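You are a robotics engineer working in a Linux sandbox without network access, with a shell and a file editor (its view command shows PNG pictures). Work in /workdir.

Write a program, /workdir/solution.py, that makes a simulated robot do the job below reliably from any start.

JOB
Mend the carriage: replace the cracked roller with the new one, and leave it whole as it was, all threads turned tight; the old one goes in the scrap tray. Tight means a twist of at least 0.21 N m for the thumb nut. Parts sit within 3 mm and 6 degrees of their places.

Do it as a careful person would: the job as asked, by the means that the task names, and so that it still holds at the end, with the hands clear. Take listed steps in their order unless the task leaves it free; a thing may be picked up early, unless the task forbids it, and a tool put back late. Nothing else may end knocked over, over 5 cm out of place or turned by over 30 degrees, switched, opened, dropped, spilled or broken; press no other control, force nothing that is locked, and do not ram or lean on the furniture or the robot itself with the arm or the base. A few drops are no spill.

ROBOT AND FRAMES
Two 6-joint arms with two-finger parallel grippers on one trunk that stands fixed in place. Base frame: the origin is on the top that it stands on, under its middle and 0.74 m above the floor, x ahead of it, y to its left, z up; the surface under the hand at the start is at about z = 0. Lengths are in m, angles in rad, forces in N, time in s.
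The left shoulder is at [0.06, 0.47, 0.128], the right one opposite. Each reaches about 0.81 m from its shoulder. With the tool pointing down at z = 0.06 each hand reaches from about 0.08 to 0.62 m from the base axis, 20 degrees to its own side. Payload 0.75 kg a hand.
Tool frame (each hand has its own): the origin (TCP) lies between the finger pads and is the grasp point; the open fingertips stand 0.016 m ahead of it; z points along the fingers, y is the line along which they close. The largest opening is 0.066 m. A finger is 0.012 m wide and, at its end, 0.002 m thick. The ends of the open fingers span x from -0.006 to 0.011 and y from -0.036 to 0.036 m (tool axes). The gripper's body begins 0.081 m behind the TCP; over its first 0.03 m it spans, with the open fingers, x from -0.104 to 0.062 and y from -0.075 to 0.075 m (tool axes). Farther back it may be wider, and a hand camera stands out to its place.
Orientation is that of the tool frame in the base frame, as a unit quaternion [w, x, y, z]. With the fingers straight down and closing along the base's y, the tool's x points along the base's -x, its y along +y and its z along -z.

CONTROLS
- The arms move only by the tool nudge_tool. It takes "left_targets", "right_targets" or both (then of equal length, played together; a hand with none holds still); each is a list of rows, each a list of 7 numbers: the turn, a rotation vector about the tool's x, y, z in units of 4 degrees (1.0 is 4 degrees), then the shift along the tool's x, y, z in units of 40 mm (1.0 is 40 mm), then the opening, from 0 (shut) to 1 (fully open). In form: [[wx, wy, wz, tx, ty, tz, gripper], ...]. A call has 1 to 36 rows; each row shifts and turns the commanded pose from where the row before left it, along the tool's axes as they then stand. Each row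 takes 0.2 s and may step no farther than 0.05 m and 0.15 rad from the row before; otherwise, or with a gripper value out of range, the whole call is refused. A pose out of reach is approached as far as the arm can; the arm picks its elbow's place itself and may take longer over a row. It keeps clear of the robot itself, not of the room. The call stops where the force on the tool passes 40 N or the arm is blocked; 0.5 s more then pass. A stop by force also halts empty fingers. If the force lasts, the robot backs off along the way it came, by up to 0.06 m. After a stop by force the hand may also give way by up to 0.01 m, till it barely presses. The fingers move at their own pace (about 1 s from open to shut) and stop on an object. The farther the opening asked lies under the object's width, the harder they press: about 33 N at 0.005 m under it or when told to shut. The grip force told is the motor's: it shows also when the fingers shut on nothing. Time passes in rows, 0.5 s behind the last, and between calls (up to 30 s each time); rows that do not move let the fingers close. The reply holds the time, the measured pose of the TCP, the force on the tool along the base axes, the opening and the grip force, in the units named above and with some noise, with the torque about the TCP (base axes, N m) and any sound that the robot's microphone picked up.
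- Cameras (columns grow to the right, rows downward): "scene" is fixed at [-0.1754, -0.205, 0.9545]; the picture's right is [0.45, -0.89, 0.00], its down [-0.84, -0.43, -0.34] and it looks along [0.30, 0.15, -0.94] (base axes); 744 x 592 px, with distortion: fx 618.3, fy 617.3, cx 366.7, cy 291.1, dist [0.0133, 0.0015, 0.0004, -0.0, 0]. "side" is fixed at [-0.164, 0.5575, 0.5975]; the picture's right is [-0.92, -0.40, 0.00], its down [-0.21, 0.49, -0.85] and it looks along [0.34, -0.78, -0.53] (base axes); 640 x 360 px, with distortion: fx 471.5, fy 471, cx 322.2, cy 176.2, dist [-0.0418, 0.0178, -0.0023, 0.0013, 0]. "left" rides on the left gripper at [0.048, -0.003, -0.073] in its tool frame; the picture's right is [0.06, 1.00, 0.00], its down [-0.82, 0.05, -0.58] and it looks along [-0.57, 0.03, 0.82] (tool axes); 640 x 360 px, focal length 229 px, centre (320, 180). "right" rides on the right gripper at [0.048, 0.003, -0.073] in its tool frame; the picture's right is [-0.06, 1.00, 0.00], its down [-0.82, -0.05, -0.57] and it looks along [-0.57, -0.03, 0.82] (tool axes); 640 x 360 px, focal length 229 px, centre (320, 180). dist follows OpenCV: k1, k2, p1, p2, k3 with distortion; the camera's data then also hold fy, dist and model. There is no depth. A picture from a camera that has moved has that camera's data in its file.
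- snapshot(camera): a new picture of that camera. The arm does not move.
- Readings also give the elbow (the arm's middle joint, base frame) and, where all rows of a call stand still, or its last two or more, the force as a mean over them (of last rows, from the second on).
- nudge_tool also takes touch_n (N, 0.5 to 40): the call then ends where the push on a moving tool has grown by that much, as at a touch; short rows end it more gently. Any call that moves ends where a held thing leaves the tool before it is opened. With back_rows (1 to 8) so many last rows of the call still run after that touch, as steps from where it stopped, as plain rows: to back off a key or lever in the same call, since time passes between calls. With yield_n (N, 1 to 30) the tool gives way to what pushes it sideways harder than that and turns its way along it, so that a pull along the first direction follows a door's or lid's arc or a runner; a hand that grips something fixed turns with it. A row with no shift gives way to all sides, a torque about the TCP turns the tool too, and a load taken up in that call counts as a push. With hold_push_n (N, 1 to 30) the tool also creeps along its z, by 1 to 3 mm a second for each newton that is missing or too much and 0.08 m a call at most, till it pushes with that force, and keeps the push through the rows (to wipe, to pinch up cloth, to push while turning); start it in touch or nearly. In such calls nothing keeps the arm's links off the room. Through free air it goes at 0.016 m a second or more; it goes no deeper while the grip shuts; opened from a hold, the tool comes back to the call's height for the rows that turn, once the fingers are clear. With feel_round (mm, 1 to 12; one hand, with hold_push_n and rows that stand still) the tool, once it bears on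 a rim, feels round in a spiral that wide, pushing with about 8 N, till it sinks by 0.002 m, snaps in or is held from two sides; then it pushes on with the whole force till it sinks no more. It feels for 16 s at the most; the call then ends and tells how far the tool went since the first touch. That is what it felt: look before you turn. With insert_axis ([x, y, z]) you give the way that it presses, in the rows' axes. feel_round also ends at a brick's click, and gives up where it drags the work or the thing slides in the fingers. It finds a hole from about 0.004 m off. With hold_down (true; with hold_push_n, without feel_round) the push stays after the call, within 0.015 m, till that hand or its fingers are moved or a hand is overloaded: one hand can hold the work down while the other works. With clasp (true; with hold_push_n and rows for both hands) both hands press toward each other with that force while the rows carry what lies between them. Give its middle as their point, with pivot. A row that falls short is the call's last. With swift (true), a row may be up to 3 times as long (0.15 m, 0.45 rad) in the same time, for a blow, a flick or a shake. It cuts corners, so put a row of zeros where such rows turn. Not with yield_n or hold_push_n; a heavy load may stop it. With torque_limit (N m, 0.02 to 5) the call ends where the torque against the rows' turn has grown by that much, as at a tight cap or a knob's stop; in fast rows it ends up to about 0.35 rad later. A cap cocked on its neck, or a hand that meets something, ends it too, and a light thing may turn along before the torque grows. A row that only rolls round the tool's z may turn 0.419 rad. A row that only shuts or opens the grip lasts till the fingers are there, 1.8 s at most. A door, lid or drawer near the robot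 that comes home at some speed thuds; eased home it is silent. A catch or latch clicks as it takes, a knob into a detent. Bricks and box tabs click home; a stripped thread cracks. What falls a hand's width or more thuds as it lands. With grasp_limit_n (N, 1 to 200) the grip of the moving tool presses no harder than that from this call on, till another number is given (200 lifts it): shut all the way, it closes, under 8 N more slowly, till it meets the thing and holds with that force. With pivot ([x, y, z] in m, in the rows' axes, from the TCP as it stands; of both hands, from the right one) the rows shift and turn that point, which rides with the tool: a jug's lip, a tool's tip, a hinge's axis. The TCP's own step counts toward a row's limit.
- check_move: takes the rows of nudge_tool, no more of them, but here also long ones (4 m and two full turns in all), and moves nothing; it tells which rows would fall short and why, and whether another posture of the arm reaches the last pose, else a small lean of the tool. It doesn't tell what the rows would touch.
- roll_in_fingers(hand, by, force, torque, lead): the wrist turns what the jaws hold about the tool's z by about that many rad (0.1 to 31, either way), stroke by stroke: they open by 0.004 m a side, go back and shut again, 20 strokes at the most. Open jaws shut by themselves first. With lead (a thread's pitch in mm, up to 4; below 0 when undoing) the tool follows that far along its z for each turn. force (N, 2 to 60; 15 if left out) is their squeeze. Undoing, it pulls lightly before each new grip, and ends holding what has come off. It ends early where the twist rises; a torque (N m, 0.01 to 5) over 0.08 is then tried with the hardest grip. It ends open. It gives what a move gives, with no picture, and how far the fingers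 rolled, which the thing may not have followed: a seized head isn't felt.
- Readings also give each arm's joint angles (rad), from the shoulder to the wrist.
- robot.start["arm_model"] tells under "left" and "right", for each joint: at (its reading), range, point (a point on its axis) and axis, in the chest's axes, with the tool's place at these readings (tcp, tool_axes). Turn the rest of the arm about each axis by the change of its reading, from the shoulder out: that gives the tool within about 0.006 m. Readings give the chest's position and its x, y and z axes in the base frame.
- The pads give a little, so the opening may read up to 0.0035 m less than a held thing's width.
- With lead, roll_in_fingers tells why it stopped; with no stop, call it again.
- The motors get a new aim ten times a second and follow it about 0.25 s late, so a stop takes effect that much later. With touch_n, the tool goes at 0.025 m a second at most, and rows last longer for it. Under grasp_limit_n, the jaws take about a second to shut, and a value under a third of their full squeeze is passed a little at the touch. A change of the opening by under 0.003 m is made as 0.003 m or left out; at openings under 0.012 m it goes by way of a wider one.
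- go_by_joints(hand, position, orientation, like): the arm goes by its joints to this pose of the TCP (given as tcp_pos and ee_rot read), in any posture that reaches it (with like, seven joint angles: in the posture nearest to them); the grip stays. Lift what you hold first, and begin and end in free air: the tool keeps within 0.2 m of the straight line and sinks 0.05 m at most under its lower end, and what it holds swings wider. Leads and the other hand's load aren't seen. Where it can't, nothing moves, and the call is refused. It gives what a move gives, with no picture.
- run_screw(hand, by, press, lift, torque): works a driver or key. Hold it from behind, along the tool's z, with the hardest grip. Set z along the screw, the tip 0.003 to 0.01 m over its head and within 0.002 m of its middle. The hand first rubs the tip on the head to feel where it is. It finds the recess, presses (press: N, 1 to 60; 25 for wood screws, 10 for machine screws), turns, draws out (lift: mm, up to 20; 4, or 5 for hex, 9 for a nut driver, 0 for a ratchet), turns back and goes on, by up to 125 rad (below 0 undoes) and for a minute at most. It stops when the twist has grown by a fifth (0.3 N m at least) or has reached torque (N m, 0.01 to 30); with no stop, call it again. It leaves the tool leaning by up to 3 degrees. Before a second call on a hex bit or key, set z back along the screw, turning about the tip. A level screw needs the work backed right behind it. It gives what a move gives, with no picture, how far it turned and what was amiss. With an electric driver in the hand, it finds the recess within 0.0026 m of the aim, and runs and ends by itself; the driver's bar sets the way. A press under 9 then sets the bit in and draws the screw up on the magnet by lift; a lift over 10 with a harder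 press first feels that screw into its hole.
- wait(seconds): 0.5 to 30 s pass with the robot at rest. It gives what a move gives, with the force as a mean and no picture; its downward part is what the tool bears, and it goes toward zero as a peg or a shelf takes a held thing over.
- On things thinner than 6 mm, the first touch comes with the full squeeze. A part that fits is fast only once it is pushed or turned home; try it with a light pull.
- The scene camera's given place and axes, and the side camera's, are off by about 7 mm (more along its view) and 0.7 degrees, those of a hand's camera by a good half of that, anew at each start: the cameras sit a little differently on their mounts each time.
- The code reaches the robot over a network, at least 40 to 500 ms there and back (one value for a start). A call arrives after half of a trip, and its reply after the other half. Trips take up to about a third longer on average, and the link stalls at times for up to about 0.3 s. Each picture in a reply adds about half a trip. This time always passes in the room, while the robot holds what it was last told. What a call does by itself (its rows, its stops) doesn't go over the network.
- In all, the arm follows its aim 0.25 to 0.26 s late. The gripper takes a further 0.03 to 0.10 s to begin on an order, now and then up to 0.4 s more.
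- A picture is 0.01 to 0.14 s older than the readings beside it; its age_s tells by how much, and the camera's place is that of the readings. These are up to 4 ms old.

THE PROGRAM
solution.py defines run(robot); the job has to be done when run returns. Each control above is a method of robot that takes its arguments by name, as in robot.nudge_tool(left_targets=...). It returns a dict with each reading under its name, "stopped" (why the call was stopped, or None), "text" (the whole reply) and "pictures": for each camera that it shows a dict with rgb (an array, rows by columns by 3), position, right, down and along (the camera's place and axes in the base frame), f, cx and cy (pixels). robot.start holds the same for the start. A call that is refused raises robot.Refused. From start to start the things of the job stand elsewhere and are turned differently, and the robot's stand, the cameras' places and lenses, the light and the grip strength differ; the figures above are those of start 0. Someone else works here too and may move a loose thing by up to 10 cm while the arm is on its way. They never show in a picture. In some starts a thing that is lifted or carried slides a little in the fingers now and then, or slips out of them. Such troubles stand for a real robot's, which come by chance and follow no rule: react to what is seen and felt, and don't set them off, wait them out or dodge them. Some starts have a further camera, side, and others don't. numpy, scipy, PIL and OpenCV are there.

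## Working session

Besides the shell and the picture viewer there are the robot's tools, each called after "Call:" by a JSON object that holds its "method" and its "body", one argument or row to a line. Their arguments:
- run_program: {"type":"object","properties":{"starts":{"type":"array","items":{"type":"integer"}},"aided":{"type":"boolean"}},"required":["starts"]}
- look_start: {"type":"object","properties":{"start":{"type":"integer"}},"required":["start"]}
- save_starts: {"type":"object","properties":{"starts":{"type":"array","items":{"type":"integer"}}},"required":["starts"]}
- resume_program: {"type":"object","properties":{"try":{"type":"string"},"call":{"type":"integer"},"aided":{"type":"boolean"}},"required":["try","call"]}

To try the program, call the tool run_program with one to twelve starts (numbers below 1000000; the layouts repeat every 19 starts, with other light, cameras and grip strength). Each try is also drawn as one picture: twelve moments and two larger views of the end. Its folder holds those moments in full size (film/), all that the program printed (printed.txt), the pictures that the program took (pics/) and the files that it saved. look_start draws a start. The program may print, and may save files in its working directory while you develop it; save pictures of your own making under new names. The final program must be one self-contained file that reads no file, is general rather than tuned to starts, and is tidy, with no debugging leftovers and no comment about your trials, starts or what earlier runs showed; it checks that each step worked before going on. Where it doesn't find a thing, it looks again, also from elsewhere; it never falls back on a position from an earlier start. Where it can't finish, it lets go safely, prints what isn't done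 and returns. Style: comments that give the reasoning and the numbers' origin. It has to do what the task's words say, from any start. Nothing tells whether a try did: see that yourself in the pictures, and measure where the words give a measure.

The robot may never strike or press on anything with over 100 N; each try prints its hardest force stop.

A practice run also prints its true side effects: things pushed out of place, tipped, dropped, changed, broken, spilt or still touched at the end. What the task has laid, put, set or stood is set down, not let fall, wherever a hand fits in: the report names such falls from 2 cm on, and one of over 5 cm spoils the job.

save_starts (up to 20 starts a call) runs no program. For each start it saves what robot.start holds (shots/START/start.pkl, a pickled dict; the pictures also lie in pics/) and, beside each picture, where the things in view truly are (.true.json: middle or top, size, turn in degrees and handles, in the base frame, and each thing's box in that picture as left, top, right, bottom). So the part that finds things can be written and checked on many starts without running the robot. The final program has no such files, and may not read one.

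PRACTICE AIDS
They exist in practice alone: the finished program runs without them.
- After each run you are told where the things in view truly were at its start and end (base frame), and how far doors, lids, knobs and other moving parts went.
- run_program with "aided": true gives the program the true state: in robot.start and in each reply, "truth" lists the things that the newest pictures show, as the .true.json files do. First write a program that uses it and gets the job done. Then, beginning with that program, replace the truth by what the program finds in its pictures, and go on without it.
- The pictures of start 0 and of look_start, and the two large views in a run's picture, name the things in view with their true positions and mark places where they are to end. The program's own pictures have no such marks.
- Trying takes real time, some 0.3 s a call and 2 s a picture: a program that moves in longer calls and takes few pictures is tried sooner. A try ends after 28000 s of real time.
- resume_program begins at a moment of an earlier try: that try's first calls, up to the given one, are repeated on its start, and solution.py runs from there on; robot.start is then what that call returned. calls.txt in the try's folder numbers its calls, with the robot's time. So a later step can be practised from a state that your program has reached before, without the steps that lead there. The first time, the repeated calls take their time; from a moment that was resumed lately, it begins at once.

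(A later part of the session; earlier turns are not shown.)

```bash
cd /workdir; cat src/50_bench.py
```

```text
# ---------------------------------------------------------------- the things on the bench

# How far a part may be from a guess, as three turns and three shifts: lying flat on the top,
# or flat on something else, on its stud or pin, between the fingers (tool axes), and fallen anyhow.
LYING = [0.5 * DEG, 0.5 * DEG, 4 * DEG, 5 * MM, 5 * MM, 1 * MM]
LEVEL = [1 * DEG, 1 * DEG, 4 * DEG, 5 * MM, 5 * MM, 8 * MM]
ON_POST = [1 * DEG, 1 * DEG, 0.5 * DEG, 0.4 * MM, 0.4 * MM, 4 * MM]
HELD = [1 * DEG, 3 * DEG, 3 * DEG, 3 * MM, 0.5 * MM, 3 * MM]
FALLEN = [10 * DEG, 10 * DEG, 10 * DEG, 5 * MM, 5 * MM, 8 * MM]


class Thing:
    """`pose` is in the jig's frame, or in the tool's while `holder` has it; None till it is found.

    A part of the carriage also has a `seat` there, and the height `post` of its stud or pin.
    `lost` says that the thing is no longer where its pose has it.
    """

    def __init__(self, name, shape, pose=None, seat=None, post=None):
        self.name, self.shape, self.seat, self.post = name, shape, seat, post
        self.pose, self.holder, self.seated = seat if pose is None else pose, None, seat is not None
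        self.lost = self.pose is None

    def where(self):
        return self.holder.tool @ self.pose if self.holder else self.pose

    def middle(self):
        return apply(self.where(), self.shape.middle)


class Bench:
    """Keeps track of the things and measures them, and the hands, in the pictures."""

    def __init__(self, robot):
        self.robot = robot
        sides = {1: "left", -1: "right"}
        self.nuts = {s: Thing(f"{side} thumb nut", NUT, None, upright(0, s * STUD_Y, NUT_SEAT), STUD_TOP)
                     for s, side in sides.items()}
        self.buffers = {s: Thing(f"{side} buffer", BUFFER, None, upright(0, s * STUD_Y, BUFFER_SEAT), STUD_TOP)
                        for s, side in sides.items()}
        self.deck = Thing("deck", DECK, None, upright(0, 0, DECK_SEAT), STUD_TOP)
        self.new_roller = Thing("new roller", ROLLER)
        self.rollers = [Thing("roller", ROLLER, None, upright(x, y, ROLLER_SEAT), PIN_TOP) for x, y in PINS]
        self.rollers.append(self.new_roller)
        self.tray, self.leaflet, self.mast = Thing("scrap tray", TRAY), Thing("leaflet", LEAFLET), Thing("mast", MAST)
        self.jig, self.feet = Thing("jig", JIG, upright()), {s: Thing("arm's foot", ARM_FOOT) for s in sides}
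        self.parts = [*self.nuts.values(), *self.buffers.values(), self.deck, *self.rollers]
        self.fixed = [self.jig, self.leaflet, self.mast, *self.feet.values(), Thing("chassis", CHASSIS, upright()),
                      *(Thing("stud", STUD, upright(0, s * STUD_Y)) for s in sides),
                      *(Thing("pin", PIN, upright(x, y)) for x, y in PINS)]
        self.chassis = upright()  # it has a little play in the jig

    def standing(self, but=()):
        return [thing for thing in self.parts + self.fixed + [self.tray]
                if not thing.lost and not thing.holder and thing not in but]

    def tall(self):
        return [thing for thing in (self.leaflet, self.mast) if not thing.lost]

    def room(self, places, points, things):
        """For each place (a pose in the jig's frame), the least distance of its points from those things.

        The leaflet and the mast are known only from afar, so they get a centimetre more.
        """
        places = np.asarray(places)
        points = points @ places[:, :3, :3].transpose(0, 2, 1) + places[:, None, :3, 3]
        return np.min([thing.shape.clearance(apply(inverse(thing.pose), points)).min(1) - 10 * MM * (thing in self.tall())
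                       for thing in things] + [np.ones(len(places))], axis=0)

    def seat_of(self, part, height=None):
        return self.chassis @ upright(*part.seat[:2, 3], part.seat[2, 3] if height is None else height)

    def place_robot(self, base):
        """The mast stands at the base frame's origin, and the arms under their shoulders."""
        self.mast.pose, self.mast.lost = base, False
        for sign, foot in self.feet.items():
            foot.pose, foot.lost = base @ upright(0.06, sign * 0.47), False

    # ---- the scene camera

    def find_jig(self):
        """The jig's pose in the base frame, or None.

        The scene camera's stated place is off by up to 3 cm on the top, but for all things alike,
        so it is taken relative to the jig as it shows.
        """
        picture = Picture(self.robot.snapshot(camera="scene")["pictures"]["scene"])
        picture.camera = picture.given_pose
        jig, score = Plan(picture, (0.25, 0), 0.4, JIG_TOP, 4 * MM).find(JIG)
        if score < 0.3:
            return None
        near = Plan(picture, jig[:2, 3], 0.16, JIG_TOP, 1.5 * MM)
        jig, _ = near.find(JIG, yaws=yaw_of(jig) + np.arange(-4, 4.1, 0.5) * DEG)
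        picture.camera = inverse(jig) @ picture.given_pose
        self.scene = picture
        self.place_robot(inverse(jig))
        return jig

    def look_from_afar(self):
        picture = Picture(self.robot.snapshot(camera="scene")["pictures"]["scene"])
        picture.camera = self.scene.camera
        return picture

    def find_leaflet(self):
        plan = Plan(self.scene, (0.1, 0), 0.5, 0, 4 * MM)
        # Farther than 0.3 m it is out of the way, and there the wall behind the top looks like it.
        self.leaflet.pose, score = plan.find(LEAFLET, plan.points[..., 0] < 0.3, np.arange(-45, 46, 3) * DEG)
        self.leaflet.lost = score < 0.2

    def spot(self, picture, thing, centre=(0, 0), within=0.5, on_top=True, not_at=()):
        """Looks for a thing by its colour and size; returns its rough pose, as if flat on the top, or None."""
        cell = 2 * MM if thing.shape.extent < 0.05 else 3 * MM
        plan = Plan(picture, centre, within + thing.shape.extent + 0.02, thing.shape.height / 2, cell)
        allowed = np.linalg.norm(plan.points[..., :2] - centre, axis=-1) < within
        for place in not_at:
            allowed &= np.linalg.norm(plan.points[..., :2] - place[:2, 3], axis=-1) > thing.shape.extent
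        for other in self.standing(but=[thing]):
            if other is self.leaflet or (other is self.jig and on_top):
                allowed &= other.shape.beside(apply(inverse(other.pose), plan.points)) > 0
            elif other.shape.colour == thing.shape.colour:
                plan.leave_out(other.shape, other.pose, 3 * MM)
            elif other is self.deck and thing.shape.colour == "dark":
                plan.leave_out(DECK.solids[1], other.pose, 0)
        place, score = plan.find(thing.shape, allowed, on_top=on_top)
        self.score = score
        return place if score > 0.3 else None

    # ---- the hand cameras

    def in_view(self, picture, camera, edge, own=None, margin=2 * MM):
        """The points of an edge (jig frame) that neither the fingers nor another part hide."""
        pixels = picture.pixels(apply(inverse(camera), edge[:, :3]))
        shown = sample(picture.hidden, pixels) < 0.1
        for part in self.parts:
            if part is not own and not part.lost:
                to_part = inverse(part.where())
                shown &= ~part.shape.hides(apply(to_part, edge[:, :3]), apply(to_part, camera[:3, 3]), margin)
        return shown

    def look(self, arm):
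        """Takes a picture and corrects the arm's true pose by the jig, if enough of it shows."""
        picture = arm.snapshot()
        self.place_camera(arm, picture)
        picture.camera = arm.camera
        return picture

    def place_camera(self, arm, picture):
        """The unknowns are the change of the arm's state and the chassis' place (x, y, yaw)."""
        def camera(change):
            return arm.true_pose(arm.angles, arm.state + change[:16]) @ arm.mount

        def chassis(change):
            return self.chassis @ upright(change[16], change[17], 0, change[18])

        def frames(change):
            to_camera = inverse(camera(change))
            return to_camera, to_camera @ chassis(change)

        side = (picture.shows("jig") - picture.shows("top")) * (1 - picture.hidden)

        def edges(change, reach):
            now = camera(change)
            outline = jig_outline(now[:3, 3])
            found = [(0, outline[self.in_view(picture, now, outline)], side)]
            if reach <= 3:  # close enough not to mistake one edge for its neighbour
                rim = prism_outline(rectangle(*CHASSIS_HALF), CHASSIS_BEVEL, CHASSIS_BEVEL, now[:3, 3])
                found.append((1, rim[self.in_view(picture, now, rim)], None))
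                for roller in self.rollers:
                    if roller.seated:
                        rim = moved(roller.seat, np.vstack(ROLLER.edges(now[:3, 3] - roller.seat[:3, 3])))
                        found.append((1, rim[self.in_view(picture, now, rim, roller)], None))
            return [item for item in found if len(item[1])]

        start, reaches = np.zeros(19), (8, 4, 3, 3, 2)
        if arm.spread[WRIST, WRIST] > (1.9 * DEG) ** 2:
            # The first picture: try out the offsets that shift, turn and scale the view most.
            tries = grid(*[np.linspace(-14, 14, 19) * DEG] * 2, np.array([-4, 0, 4]) * DEG, [-0.012, 0, 0.012])
            candidates = np.zeros((len(tries), 19))
            candidates[:, [FOREARM, WRIST, ROLL, 8]] = tries
            outline = jig_outline(arm.camera[:3, 3])
            start = best_start(picture, lambda change: frames(change)[0], outline, side, candidates, 4)
            reaches = (14, 10, 6, 4, 3, 3, 2)
        spread = block_diag(arm.spread, np.diag(np.square([0.4 * MM, 0.4 * MM, 0.25 * DEG])))
        fit = Fit(picture, frames, edges, spread, reaches, start)
        picture.fit = fit
        if fit.count < 50 or fit.share < 0.6:
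            return False
        arm.state, arm.spread, self.chassis = arm.state + fit.state[:16], fit.spread[:16, :16], chassis(fit.state)
        return True

    def measure(self, picture, part, guess, spread, axes=np.eye(3), reaches=(10, 6, 4, 3, 2)):
        """Fits a part's pose near a guess; `spread` is that of turns and shifts along `axes`."""
        frame = pose(axes, apply(guess, part.shape.middle))
        rest, to_camera, side = inverse(frame) @ guess, inverse(picture.camera), picture.side(part.shape.colour)

        def edges(change, reach):
            now = frame @ twist(change) @ rest
            outline, inner = part.shape.edges(apply(inverse(now), picture.camera[:3, 3]))
            found = [(outline, side)] if reach > 3 else [(outline, None), (inner, None)]
            found = [(edge[self.in_view(picture, picture.camera, moved(now, edge), part, 0.5 * MM)], by)
                     for edge, by in found if len(edge)]
            return [(0, edge, by) for edge, by in found if len(edge)]

        fit = Fit(picture, lambda change: [to_camera @ frame @ twist(change) @ rest], edges,
                  np.diag(np.square(spread)), reaches)
        fit.pose = frame @ twist(fit.state) @ rest
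        fit.share *= min(1, fit.count / 30)  # a few points fit anywhere
        return fit

    @staticmethod
    def likely_poses(picture, shape, attitudes, middles, count):
        """Tries a shape's edges in each attitude and at each place; gives the best few poses."""
        to_camera, side, centre = inverse(picture.camera), picture.side(shape.colour), middles.mean(0)
        tried = []
        for attitude in attitudes:
            place = pose(attitude, centre - attitude @ shape.middle)
            outline, inner = shape.edges(apply(inverse(place), picture.camera[:3, 3]))
            edge = moved(place, outline if shape.round else np.vstack([outline, inner]))
            step = 3 * project_edge(picture, to_camera, edge)[1]
            pixels = picture.pixels(apply(to_camera, edge[:, :3] + (middles - centre)[:, None]))
            within, without = pixels - step, pixels + step
            score = np.minimum(np.linalg.norm(sample(picture.logs, within) - sample(picture.logs, without), axis=2), 0.6)
            score += np.clip(sample(side, within) - sample(side, without), -1, 1) * (np.arange(len(edge)) < len(outline))
            shown = picture.covers(pixels) & (sample(picture.hidden, within) + sample(picture.hidden, without) < 0.1)
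            score = (score * shown).sum(1) / (shown.sum(1) + 0.2 * len(edge))
            tried.append((score.max(), upright(*middles[score.argmax()] - centre) @ place))
        return [place for _, place in sorted(tried, key=lambda item: -item[0])[:count]]

    def measure_load(self, picture, part):
        """Finds how a part sits between the fingers, where it may have slid or turned."""
        guess, axes, shape = part.where(), part.holder.tool[:3, :3], part.shape
        fits = [self.measure(picture, part, guess, HELD, axes, (4, 3, 3, 2))]
        if fits[0].share < 0.8:
            turns = grid([0], np.arange(-30, 31, 6), [0] if shape.round else np.arange(-12, 13, 4)) * DEG
            attitudes = axes @ Rotation.from_rotvec(turns).as_matrix() @ axes.T @ guess[:3, :3]
            middles = part.middle() + grid(np.arange(-12, 13, 1.5), [0], np.arange(-8, 13, 2)) @ axes.T * MM
            guesses = self.likely_poses(picture, shape, attitudes, middles, 3)
            guesses += [shape.upside_down(guess)] * bool(shape.boss)
            fits += [self.measure(picture, part, place, HELD, axes, (6, 4, 3, 3, 2)) for place in guesses]
        fit = best_of(fits[:1], fits[1:])
        if fit.share > 0.55:
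            part.pose = inverse(part.holder.tool) @ fit.pose

    def examine(self, picture, part, middle, spacing):
        """Fits of a part that may lie any way up, with its middle near the ray to `middle`."""
        ray = picture.camera[:3, 3] - middle
        heights = np.arange(6, 80, 8) * MM if JIG.beside(middle) < 60 * MM else np.array([8, 14, 20]) * MM
        beside = grid(*[np.arange(-3, 4) * spacing if part.shape.round else np.arange(-1, 2) * spacing] * 2, [0])
        middles = np.vstack([middle + ray * (z - middle[2]) / ray[2] + beside for z in heights])
        guesses = self.likely_poses(picture, part.shape, part.shape.attitudes(), middles, 8)
        if part.shape.boss:
            guesses += [part.shape.upside_down(guess) for guess in guesses[:4]]
        return [self.measure(picture, part, guess, FALLEN, reaches=(8, 6, 4, 3, 3, 2)) for guess in guesses]

    def measure_flat(self, picture, part, middle, yaw, spread):
        flat = upright(*middle - part.shape.middle, yaw)
        return [self.measure(picture, part, guess, spread)
                for guess in [flat] + [part.shape.upside_down(flat)] * bool(part.shape.boss)]

    def locate(self, picture, part, centre, within):
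        """Finds a loose part near `centre` and how it lies; tells whether it did."""
        shape, rejected = part.shape, []
        if part is self.tray:
            place = self.spot(picture, part, centre, within)
            part.pose, part.lost = (part.pose, True) if place is None else (place, False)
            return not part.lost
        if part.seat is not None and np.linalg.norm(part.seat[:2, 3] - centre) < within:
            heights = np.linspace(part.seat[2, 3], part.post, 4)
            fit = best_of([self.measure(picture, part, self.seat_of(part, z), ON_POST) for z in heights], [])
            if fit.share > 0.72:
                part.pose, part.lost = fit.pose, False
                return True
        for _ in range(3):
            flat = self.spot(picture, part, centre, within, not shape.round, rejected)
            plain, others = [], []
            if flat is not None:
                rejected.append(flat)
                plain = self.measure_flat(picture, part, apply(flat, shape.middle), yaw_of(flat), LYING)
            if not plain or max(fit.share for fit in plain) < 0.85:
                if shape is DECK:  # on the chassis, which is of the same metal, only its cup stands out
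                    places = grid(*[np.arange(-60, 61, 3)] * 2, np.arange(10, 80, 8)) * MM + (*centre, 0)
                    cup = self.likely_poses(picture, CUP_FLOOR, [np.eye(3)], places, 1)[0]
                    others = self.examine(picture, part, cup[:3, 3] - (0, 0, 3 * MM), 3 * MM)
                elif flat is not None:
                    others = self.examine(picture, part, apply(flat, shape.middle), 2.5 * MM)
            # Seen from above, a slight tilt looks much like none, and is far less likely.
            for fit in sorted(others, key=lambda fit: -fit.share)[:3]:
                if abs(fit.pose[2, 2]) > np.cos(40 * DEG):
                    plain += self.measure_flat(picture, part, apply(fit.pose, shape.middle), yaw_of(fit.pose), LEVEL)
            fit = best_of(plain, others)
            if fit and fit.share > 0.6:
                place = self.at_rest(picture, shape, fit.pose)
                if shape is DECK and place[:3, 0] @ part.pose[:3, 0] < 0:  # its two ends look alike
                    place = place @ upright(yaw=np.pi)
                part.pose, part.lost = place, False
                return True
            if flat is None or shape is DECK:
                break
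        part.lost = True
        return False

    @staticmethod
    def at_rest(picture, shape, place):
        """One picture tells distance poorly, so a part that nearly touches the top is taken to."""
        if not shape.boss and place[2, 2] < 0:
            place = shape.upside_down(place)
        height = shape.lowest(place)
        if height < 3 * MM:
            ray = picture.camera[:3, 3] - place[:3, 3]
            place = upright(*-ray * height / ray[2]) @ place
        return place

    def is_bare(self, picture, part, place, stuff):
        """Whether only that stuff shows round a place, as far as the known parts let it be seen."""
        plan = Plan(picture, place[:2, 3], part.shape.extent + 20 * MM, place[2, 3])
        for other in self.parts:
            if not other.lost:
                plan.leave_out(other.shape, other.where(), 3 * MM)
        near = plan.seen & (part.shape.beside(apply(inverse(place), plan.points)) < 14 * MM)
        return (plan.shows(stuff)[near] < 0.1).sum() < 0.06 * near.sum() + 5


def best_of(plain, others):
    """The fit with most points on an edge; the freer ones have to be clearly better."""
    rated = [(fit.share, fit) for fit in plain] + [(fit.share - 0.1, fit) for fit in others]
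    return max(rated, key=lambda item: item[0])[1] if rated else None
```

```bash
cd /workdir; cat src/60_hands.py
```

```text
# ---------------------------------------------------------------- getting about, taking and putting

HOVER = 30 * MM               # from a grip back to where the fingertips are clear of the part
AMPLE = 20 * MM               # more room than this round the hand is no better
LEAN = (-55 * DEG, 38 * DEG)  # how far the hand can lean on the top before its body comes near it
YAWS = np.arange(-12, 12) * 15 * DEG


def opening_for(part):
    return min(WIDE_OPEN, 2 * part.shape.radius + 14 * MM)


def tips_over_foot(part):
    """The fingertips stay 3 mm above what a ring lies on, at the nut's head, and 2 mm above the deck's plate."""
    return {DECK: DECK.plate + 2 * MM, NUT: 4.5 * MM}.get(part.shape, 3 * MM)


def grip_on(part, place, turn, lean=0.0):
    """The tool's pose that grips a part at that place across its axis."""
    middle = part.shape.middle[2]
    tool = place @ pointing_down(0, 0, middle, turn) @ twist([0, lean, 0, 0, 0, 0])
    tool = backed(tool, TIP_AHEAD + tips_over_foot(part) - middle)
    return raised(tool, max(0, 2 * MM - apply(tool, hand_points(opening_for(part)))[:, 2].min()))


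def tool_for(part, place, yaw):
    """The tool's pose, at about that yaw, that stands the part in the hand on that place.

    Where the hand cannot lean far enough for that, the part stands on its edge there.
    """
    turn = yaw - yaw_of(place @ inverse(part.pose))
    tool = place @ upright(yaw=turn if part.shape.round else np.pi * round(turn / np.pi)) @ inverse(part.pose)
    about = upright(*apply(part.pose, part.shape.middle))
    tool = tool @ about @ twist([0, np.clip(lean_of(tool), *LEAN) - lean_of(tool), 0, 0, 0, 0]) @ inverse(about)
    return raised(tool, place[2, 3] - part.shape.lowest(tool @ part.pose))


def sits_square(part):
    """Whether the part in the hand is held well enough to go onto its stud or pin."""
    depth = part.pose[2, 3] - TIP_AHEAD - tips_over_foot(part)
    return (-part.pose[2, 2] > np.cos(12 * DEG) and abs(part.pose[0, 3]) < 8 * MM and -2.5 * MM < depth < 7 * MM
            and (part.shape.round or abs(part.pose[0, 1]) < np.sin(20 * DEG)))


class Hands:
    """What either arm does with a single part. Only one arm at a time is away from its rest."""

    def __init__(self, robot):
        self.bench = Bench(robot)
        self.arms = {1: Arm(robot, "left"), -1: Arm(robot, "right")}
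        self.busy = None

    # ---- getting about

    @staticmethod
    def carriage_yaw(arm, part=None):
        """The camera looks along the carriage from the arm's own side, where it sees most of the jig.

        With the deck it looks across, and so sees both of its holes.
        """
        return 0 if part and part.shape is DECK else -arm.sign * np.pi / 2

    @staticmethod
    def rest_pose(arm):
        """In front of its shoulder, out of the other arm's way and of the scene camera's view."""
        return inverse(upright(*arm.state[6:10])) @ pointing_down(0.24, arm.sign * 0.42, 0.22, -arm.sign * 0.6)

    def travel(self, arm, target):
        """Goes up only as far as the things on the way ask, across, and straight down."""
        if self.busy is not arm:
            self.rest()
        self.busy, bench = arm, self.bench
        start, points, tall = arm.tool, hand_points(max(arm.opening, arm.grip)), bench.tall()
        if arm.load:
            points = np.vstack([points, apply(arm.load.pose, arm.load.shape.corners)])

        def room(route, things):
            """Someone may have moved a loose thing, so it also keeps above the tallest of those."""
            tools, angles = [route[0]], arm.angles
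            for tool in route[1:]:
                tools += arm.line(tools[-1], angles, tool, 10 * MM)
                reached = arm.angles_for(tool)
                angles = angles if reached is None else reached
            above = min(apply(tool, points)[:, 2].min() for tool in tools) - TRAY.height
            return min(bench.room(tools, points, things).min(), above, 10 * MM)

        def lifted(route):
            """The arm may hang up to 6 mm lower than it is asked to."""
            low = bench.standing(but=tall) + [Thing("carriage", AIRSPACE, upright())]
            for height in np.arange(min(max(start[2, 3], target[2, 3]), 0.12), 0.18, 4 * MM):
                way = [raised(tool, max(0, height - tool[2, 3])) for tool in route]
                if room(way, low) > 9 * MM:
                    break
            return way

        route = lifted([start, target])
        if room(route, tall) < 5 * MM:
            # Near the mast or the leaflet it may have to turn at one end, or to go by the carriage.
            halfway = (0, (start[1, 3] + target[1, 3]) / 2)
            vias = [pointing_down(*at, (start[2, 3] + target[2, 3]) / 2, yaw_of(like))
                    for at, like in ((target[:2, 3], start), (start[:2, 3], target), (halfway, start), (halfway, target))]
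            routes = [route] + [lifted([start, via, target]) for via in vias if arm.angles_for(via) is not None]
            route = max(routes, key=lambda way: min(room(way, tall), 5 * MM))
        arm.move(*route, target, step=12 * MM if arm.load else 25 * MM)

    def rest(self):
        if self.busy:
            self.travel(self.busy, self.rest_pose(self.busy))
            self.busy = None

    def choose(self, arm, tools, costs, opening, but=(), least=-1.0):
        """Of these tool poses the one within reach that has most room for its cost, and that room."""
        points = np.vstack([hand_points(opening) - (0, 0, back) for back in (0, HOVER / 2, HOVER)])
        rooms = np.minimum(self.bench.room(tools, points, self.bench.standing(but)), AMPLE)
        for index in np.argsort(np.array(costs) - rooms + 0.1 * (rooms < 0))[:40]:
            tool = tools[index]
            if rooms[index] > least and all(arm.angles_for(at) is not None
                                            for at in (tool, raised(backed(tool, HOVER), 0.05))):
                return tool, rooms[index]
        return None, -1.0

    def best_grip(self, arm, part, place, liked=None):
        """The best grip on a part at that place, and the room round the hand; (None, -1) out of reach.

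        A part that lies on its side or upside down is taken with the hand leaning, so that it
        can be stood up by leaning the other way. Costs are in metres of room.
        """
        liked = self.carriage_yaw(arm, part) if liked is None else liked
        tools, costs = [], []
        for lean in np.arange(-180, 180, 9) * DEG if tilt_of(place) > 10 * DEG else [0]:
            for turn in YAWS:
                tool = grip_on(part, place, turn, lean)
                if LEAN[0] <= lean_of(tool) <= LEAN[1] and abs(tool[2, 1]) < np.sin(35 * DEG):
                    tools.append(tool)
                    costs.append(30 * MM * abs(lean - np.clip(lean, *LEAN)) + 3 * MM * abs(lean)
                                 + 10 * MM * abs(tool[2, 1]) + 2 * MM * abs(wrapped(yaw_of(tool) - liked))
                                 + 15 * MM * abs(turn) * (not part.shape.round))
        return self.choose(arm, tools, costs, opening_for(part), [part])

    # ---- finding

    def view_over(self, arm, point, height=0.13):
        tools = [pointing_down(*point, height, yaw) for yaw in YAWS]
        view, room = self.choose(arm, tools, 2 * MM * abs(wrapped(YAWS - self.carriage_yaw(arm))), WIDE_OPEN)
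        return view if room > 0 else None

    def places_to_search(self, thing):
        """Where it last was, where the scene camera shows it, and then all round the jig."""
        if thing.pose is not None:
            yield thing.pose[:2, 3]
        self.rest()
        place = self.bench.spot(self.bench.look_from_afar(), thing)
        if place is not None:
            yield place[:2, 3]
        own_side = 1 if thing.pose is not None and thing.pose[1, 3] > 0 else -1
        for side in (own_side, -own_side):
            for x, y in ((0, 0.03), (-0.08, 0.12), (0.08, 0.15), (0, 0.28), (-0.1, 0.26), (0.15, 0.3)):
                yield np.array([x, side * y])

    def search(self, thing, arms=None):
        """Finds a thing that has fallen or been moved."""
        thing.lost = True
        for point in self.places_to_search(thing):
            for arm in arms or sorted(self.arms.values(), key=lambda arm: -arm.sign * point[1] - 0.1 * (arm is self.busy)):
                view = self.view_over(arm, point)
                if view is not None:
                    self.travel(arm, view)
                    if self.bench.locate(self.bench.look(arm), thing, point, 0.25):
                        return
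                    break
        raise Trouble(f"the {thing.name} was not found")

    def hover_over(self, arm, part):
        """Brings the open hand over a part, measures where that is, and gives the grip for it."""
        bench, arm.grip = self.bench, opening_for(part)
        if part.seated:
            yaw = self.carriage_yaw(arm, part)
            self.travel(arm, backed(grip_on(part, bench.seat_of(part, part.pose[2, 3]), yaw), HOVER))
            picture = bench.look(arm)
            guess = bench.seat_of(part, part.pose[2, 3])
            fit = bench.measure(picture, part, guess, ON_POST)
            part.pose = bench.seat_of(part, fit.pose[2, 3]) if fit.share > 0.6 else guess
            return grip_on(part, part.pose, yaw)
        grip, _ = self.best_grip(arm, part, part.pose)
        for _ in range(4):
            if grip is None:
                break
            arm.grip = WIDE_OPEN
            self.travel(arm, backed(grip, HOVER + 10 * MM))
            if not bench.locate(bench.look(arm), part, part.middle()[:2], 0.12):
                raise Mishap(f"the {part.name} is not where it was")
            before, (grip, _) = grip, self.best_grip(arm, part, part.pose, yaw_of(grip))
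            change = None if grip is None else untwist(inverse(before) @ grip)
            if grip is not None and np.linalg.norm(change[3:]) < 15 * MM and np.linalg.norm(change[:3]) < 25 * DEG:
                arm.grip = opening_for(part)
                return grip
        raise Mishap(f"the {arm.side} hand found no grip on the {part.name}")

    # ---- taking and letting go

    @staticmethod
    def reach_to(arm, grip):
        """Lines up with the fingertips just above the part, and then goes down round it."""
        arm.move(backed(grip, 18 * MM))
        arm.settle(backed(grip, 18 * MM), within=1.5 * MM, height_within=2 * MM)
        arm.move(grip, step=5 * MM, touch_n=20)
        arm.settle(grip)

    @staticmethod
    def shut_on(arm, part):
        arm.set_grip(0.0)
        if abs(arm.opening + 1.5 * MM - 2 * part.shape.radius) > 3.5 * MM:
            arm.set_grip(opening_for(part))
            part.lost, part.seated = True, False
            raise Mishap(f"the fingers did not get hold of the {part.name}")

    def take(self, arm, part):
        self.reach_to(arm, self.hover_over(arm, part))
        self.shut_on(arm, part)
        lowest, over_jig = part.shape.lowest(part.pose), JIG.beside(part.middle()) < 0
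        in_hand = inverse(arm.tool) @ part.pose
        part.pose = upright(y=-apply(in_hand, part.shape.middle)[1]) @ in_hand  # the fingers centre it
        part.holder, part.seated, arm.load = arm, False, part
        arm.move(raised(arm.tool, max(15 * MM, (part.post + 6 * MM - lowest) * over_jig)), step=4 * MM)
        self.check_load(arm)

    def check_load(self, arm):
        picture = self.bench.look(arm)
        self.bench.measure_load(picture, arm.load)
        return picture

    @staticmethod
    def let_go(arm):
        part = arm.release()
        arm.set_grip(opening_for(part))
        arm.move(backed(arm.tool, HOVER), step=8 * MM)

    # ---- putting down

    def set_down(self, arm, place, yaw, stuff="top"):
        """Sets the load down on that place, unless anything but that stuff shows there."""
        part = arm.load
        self.travel(arm, raised(tool_for(part, place, yaw), TRAY.height + 10 * MM - place[2, 3]))
        if not self.bench.is_bare(self.check_load(arm), part, place, stuff):
            return False
        tool = tool_for(part, place, yaw)
        arm.move(raised(tool, 10 * MM), step=8 * MM)
        arm.move(raised(tool, -1 * MM), step=3 * MM)  # the arm gives, so that is a light touch
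        self.let_go(arm)
        if tilt_of(part.pose) > 10 * DEG:
            part.lost = True  # it has tipped over from its edge
        else:
            part.pose = upright(*part.pose[:2, 3], place[2, 3], yaw_of(part.pose))
        return True

    def parking_places(self, arm, next_arm):
        """Places clear of all known things, the nearest to the carriage first, each with the tool's yaw there.

        They lie ahead of the mast and between the arms' feet, where the top is sure to be.
        """
        bench, part = self.bench, arm.load
        spots = apply(bench.mast.pose, grid(np.arange(30, 420, 15), np.arange(-330, 331, 15), [0]) * MM)
        spots = sorted(spots[:, :2], key=lambda spot: np.linalg.norm(spot - (-0.02, (arm.sign + next_arm.sign) * 0.09)))
        places = np.array([upright(*spot, 0, turn) for spot in spots for turn in [0, np.pi / 2][:2 - part.shape.round]])
        gaps = bench.room(places, part.shape.footprint, bench.standing())
        for gap in (30 * MM, 16 * MM):
            for place in places[gaps > gap]:
                yaws = YAWS if part.shape.round else (0, np.pi)
                tools = [tool_for(part, place, yaw + yaw_of(place)) for yaw in yaws]
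                costs = [2 * MM * abs(wrapped(yaw_of(tool) - self.carriage_yaw(arm, part))) for tool in tools]
                tool, _ = self.choose(arm, tools, costs, opening_for(part), least=0.6 * gap)
                if tool is not None and self.best_grip(next_arm, part, place)[1] > 0.6 * gap:
                    yield place, yaw_of(tool)

    def park(self, arm, next_arm):
        """Puts the load down where `next_arm` can take it."""
        taken = []
        for place, yaw in self.parking_places(arm, next_arm):
            if all(np.linalg.norm((place - other)[:2, 3]) > 50 * MM for other in taken):
                if self.set_down(arm, place, yaw):
                    return
                taken.append(place)
        raise Trouble(f"there is no free place for the {arm.load.name}")

    def thread_on(self, arm, depth):
        """Slips the load over its stud or pin, and down till its foot is at `depth`."""
        part, yaw = arm.load, self.carriage_yaw(arm, arm.load)
        yaw_within = 0.4 * DEG if part.shape is DECK else 5 * DEG  # 0.4 degrees are 0.5 mm at a stud

        def tool_at(height, shift=(0, 0)):
            return tool_for(part, upright(*shift) @ self.bench.seat_of(part, height), yaw)

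        def off_seat():
            self.check_load(arm)
            return (part.where() - self.bench.seat_of(part))[:3, 3]

        self.travel(arm, tool_at(part.post + 11 * MM))
        # The chamfers forgive about 1.5 mm. If it stands on the tip, it tries a little to each side.
        for shift in np.array([(0, 0), (0, 0), (1, 0), (-1, 0), (0, 1), (0, -1)]) * MM:
            for _ in range(2):
                off_seat()
                if not sits_square(part):
                    raise Mishap(f"the {part.name} has slid in the fingers")
                arm.settle(tool_at(part.post + 3.5 * MM, shift), part.pose[:3, 3], 0.6 * MM, yaw_within=yaw_within)
            arm.move(raised(arm.tool, max(part.post - 6 * MM, depth - 2 * MM) - part.where()[2, 3]), step=2 * MM)
            off = off_seat()
            if np.hypot(*off[:2]) < 1.8 * MM and part.where()[2, 3] < max(part.post - 2.5 * MM, depth + 1.5 * MM):
                break
            arm.move(tool_at(part.post + 6 * MM), step=4 * MM)
        else:
            raise Mishap(f"the {part.name} does not go on")
        if part.where()[2, 3] > depth + 2 * MM:
            arm.move(raised(arm.tool, depth - 1.5 * MM - part.where()[2, 3]), step=3 * MM)
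```

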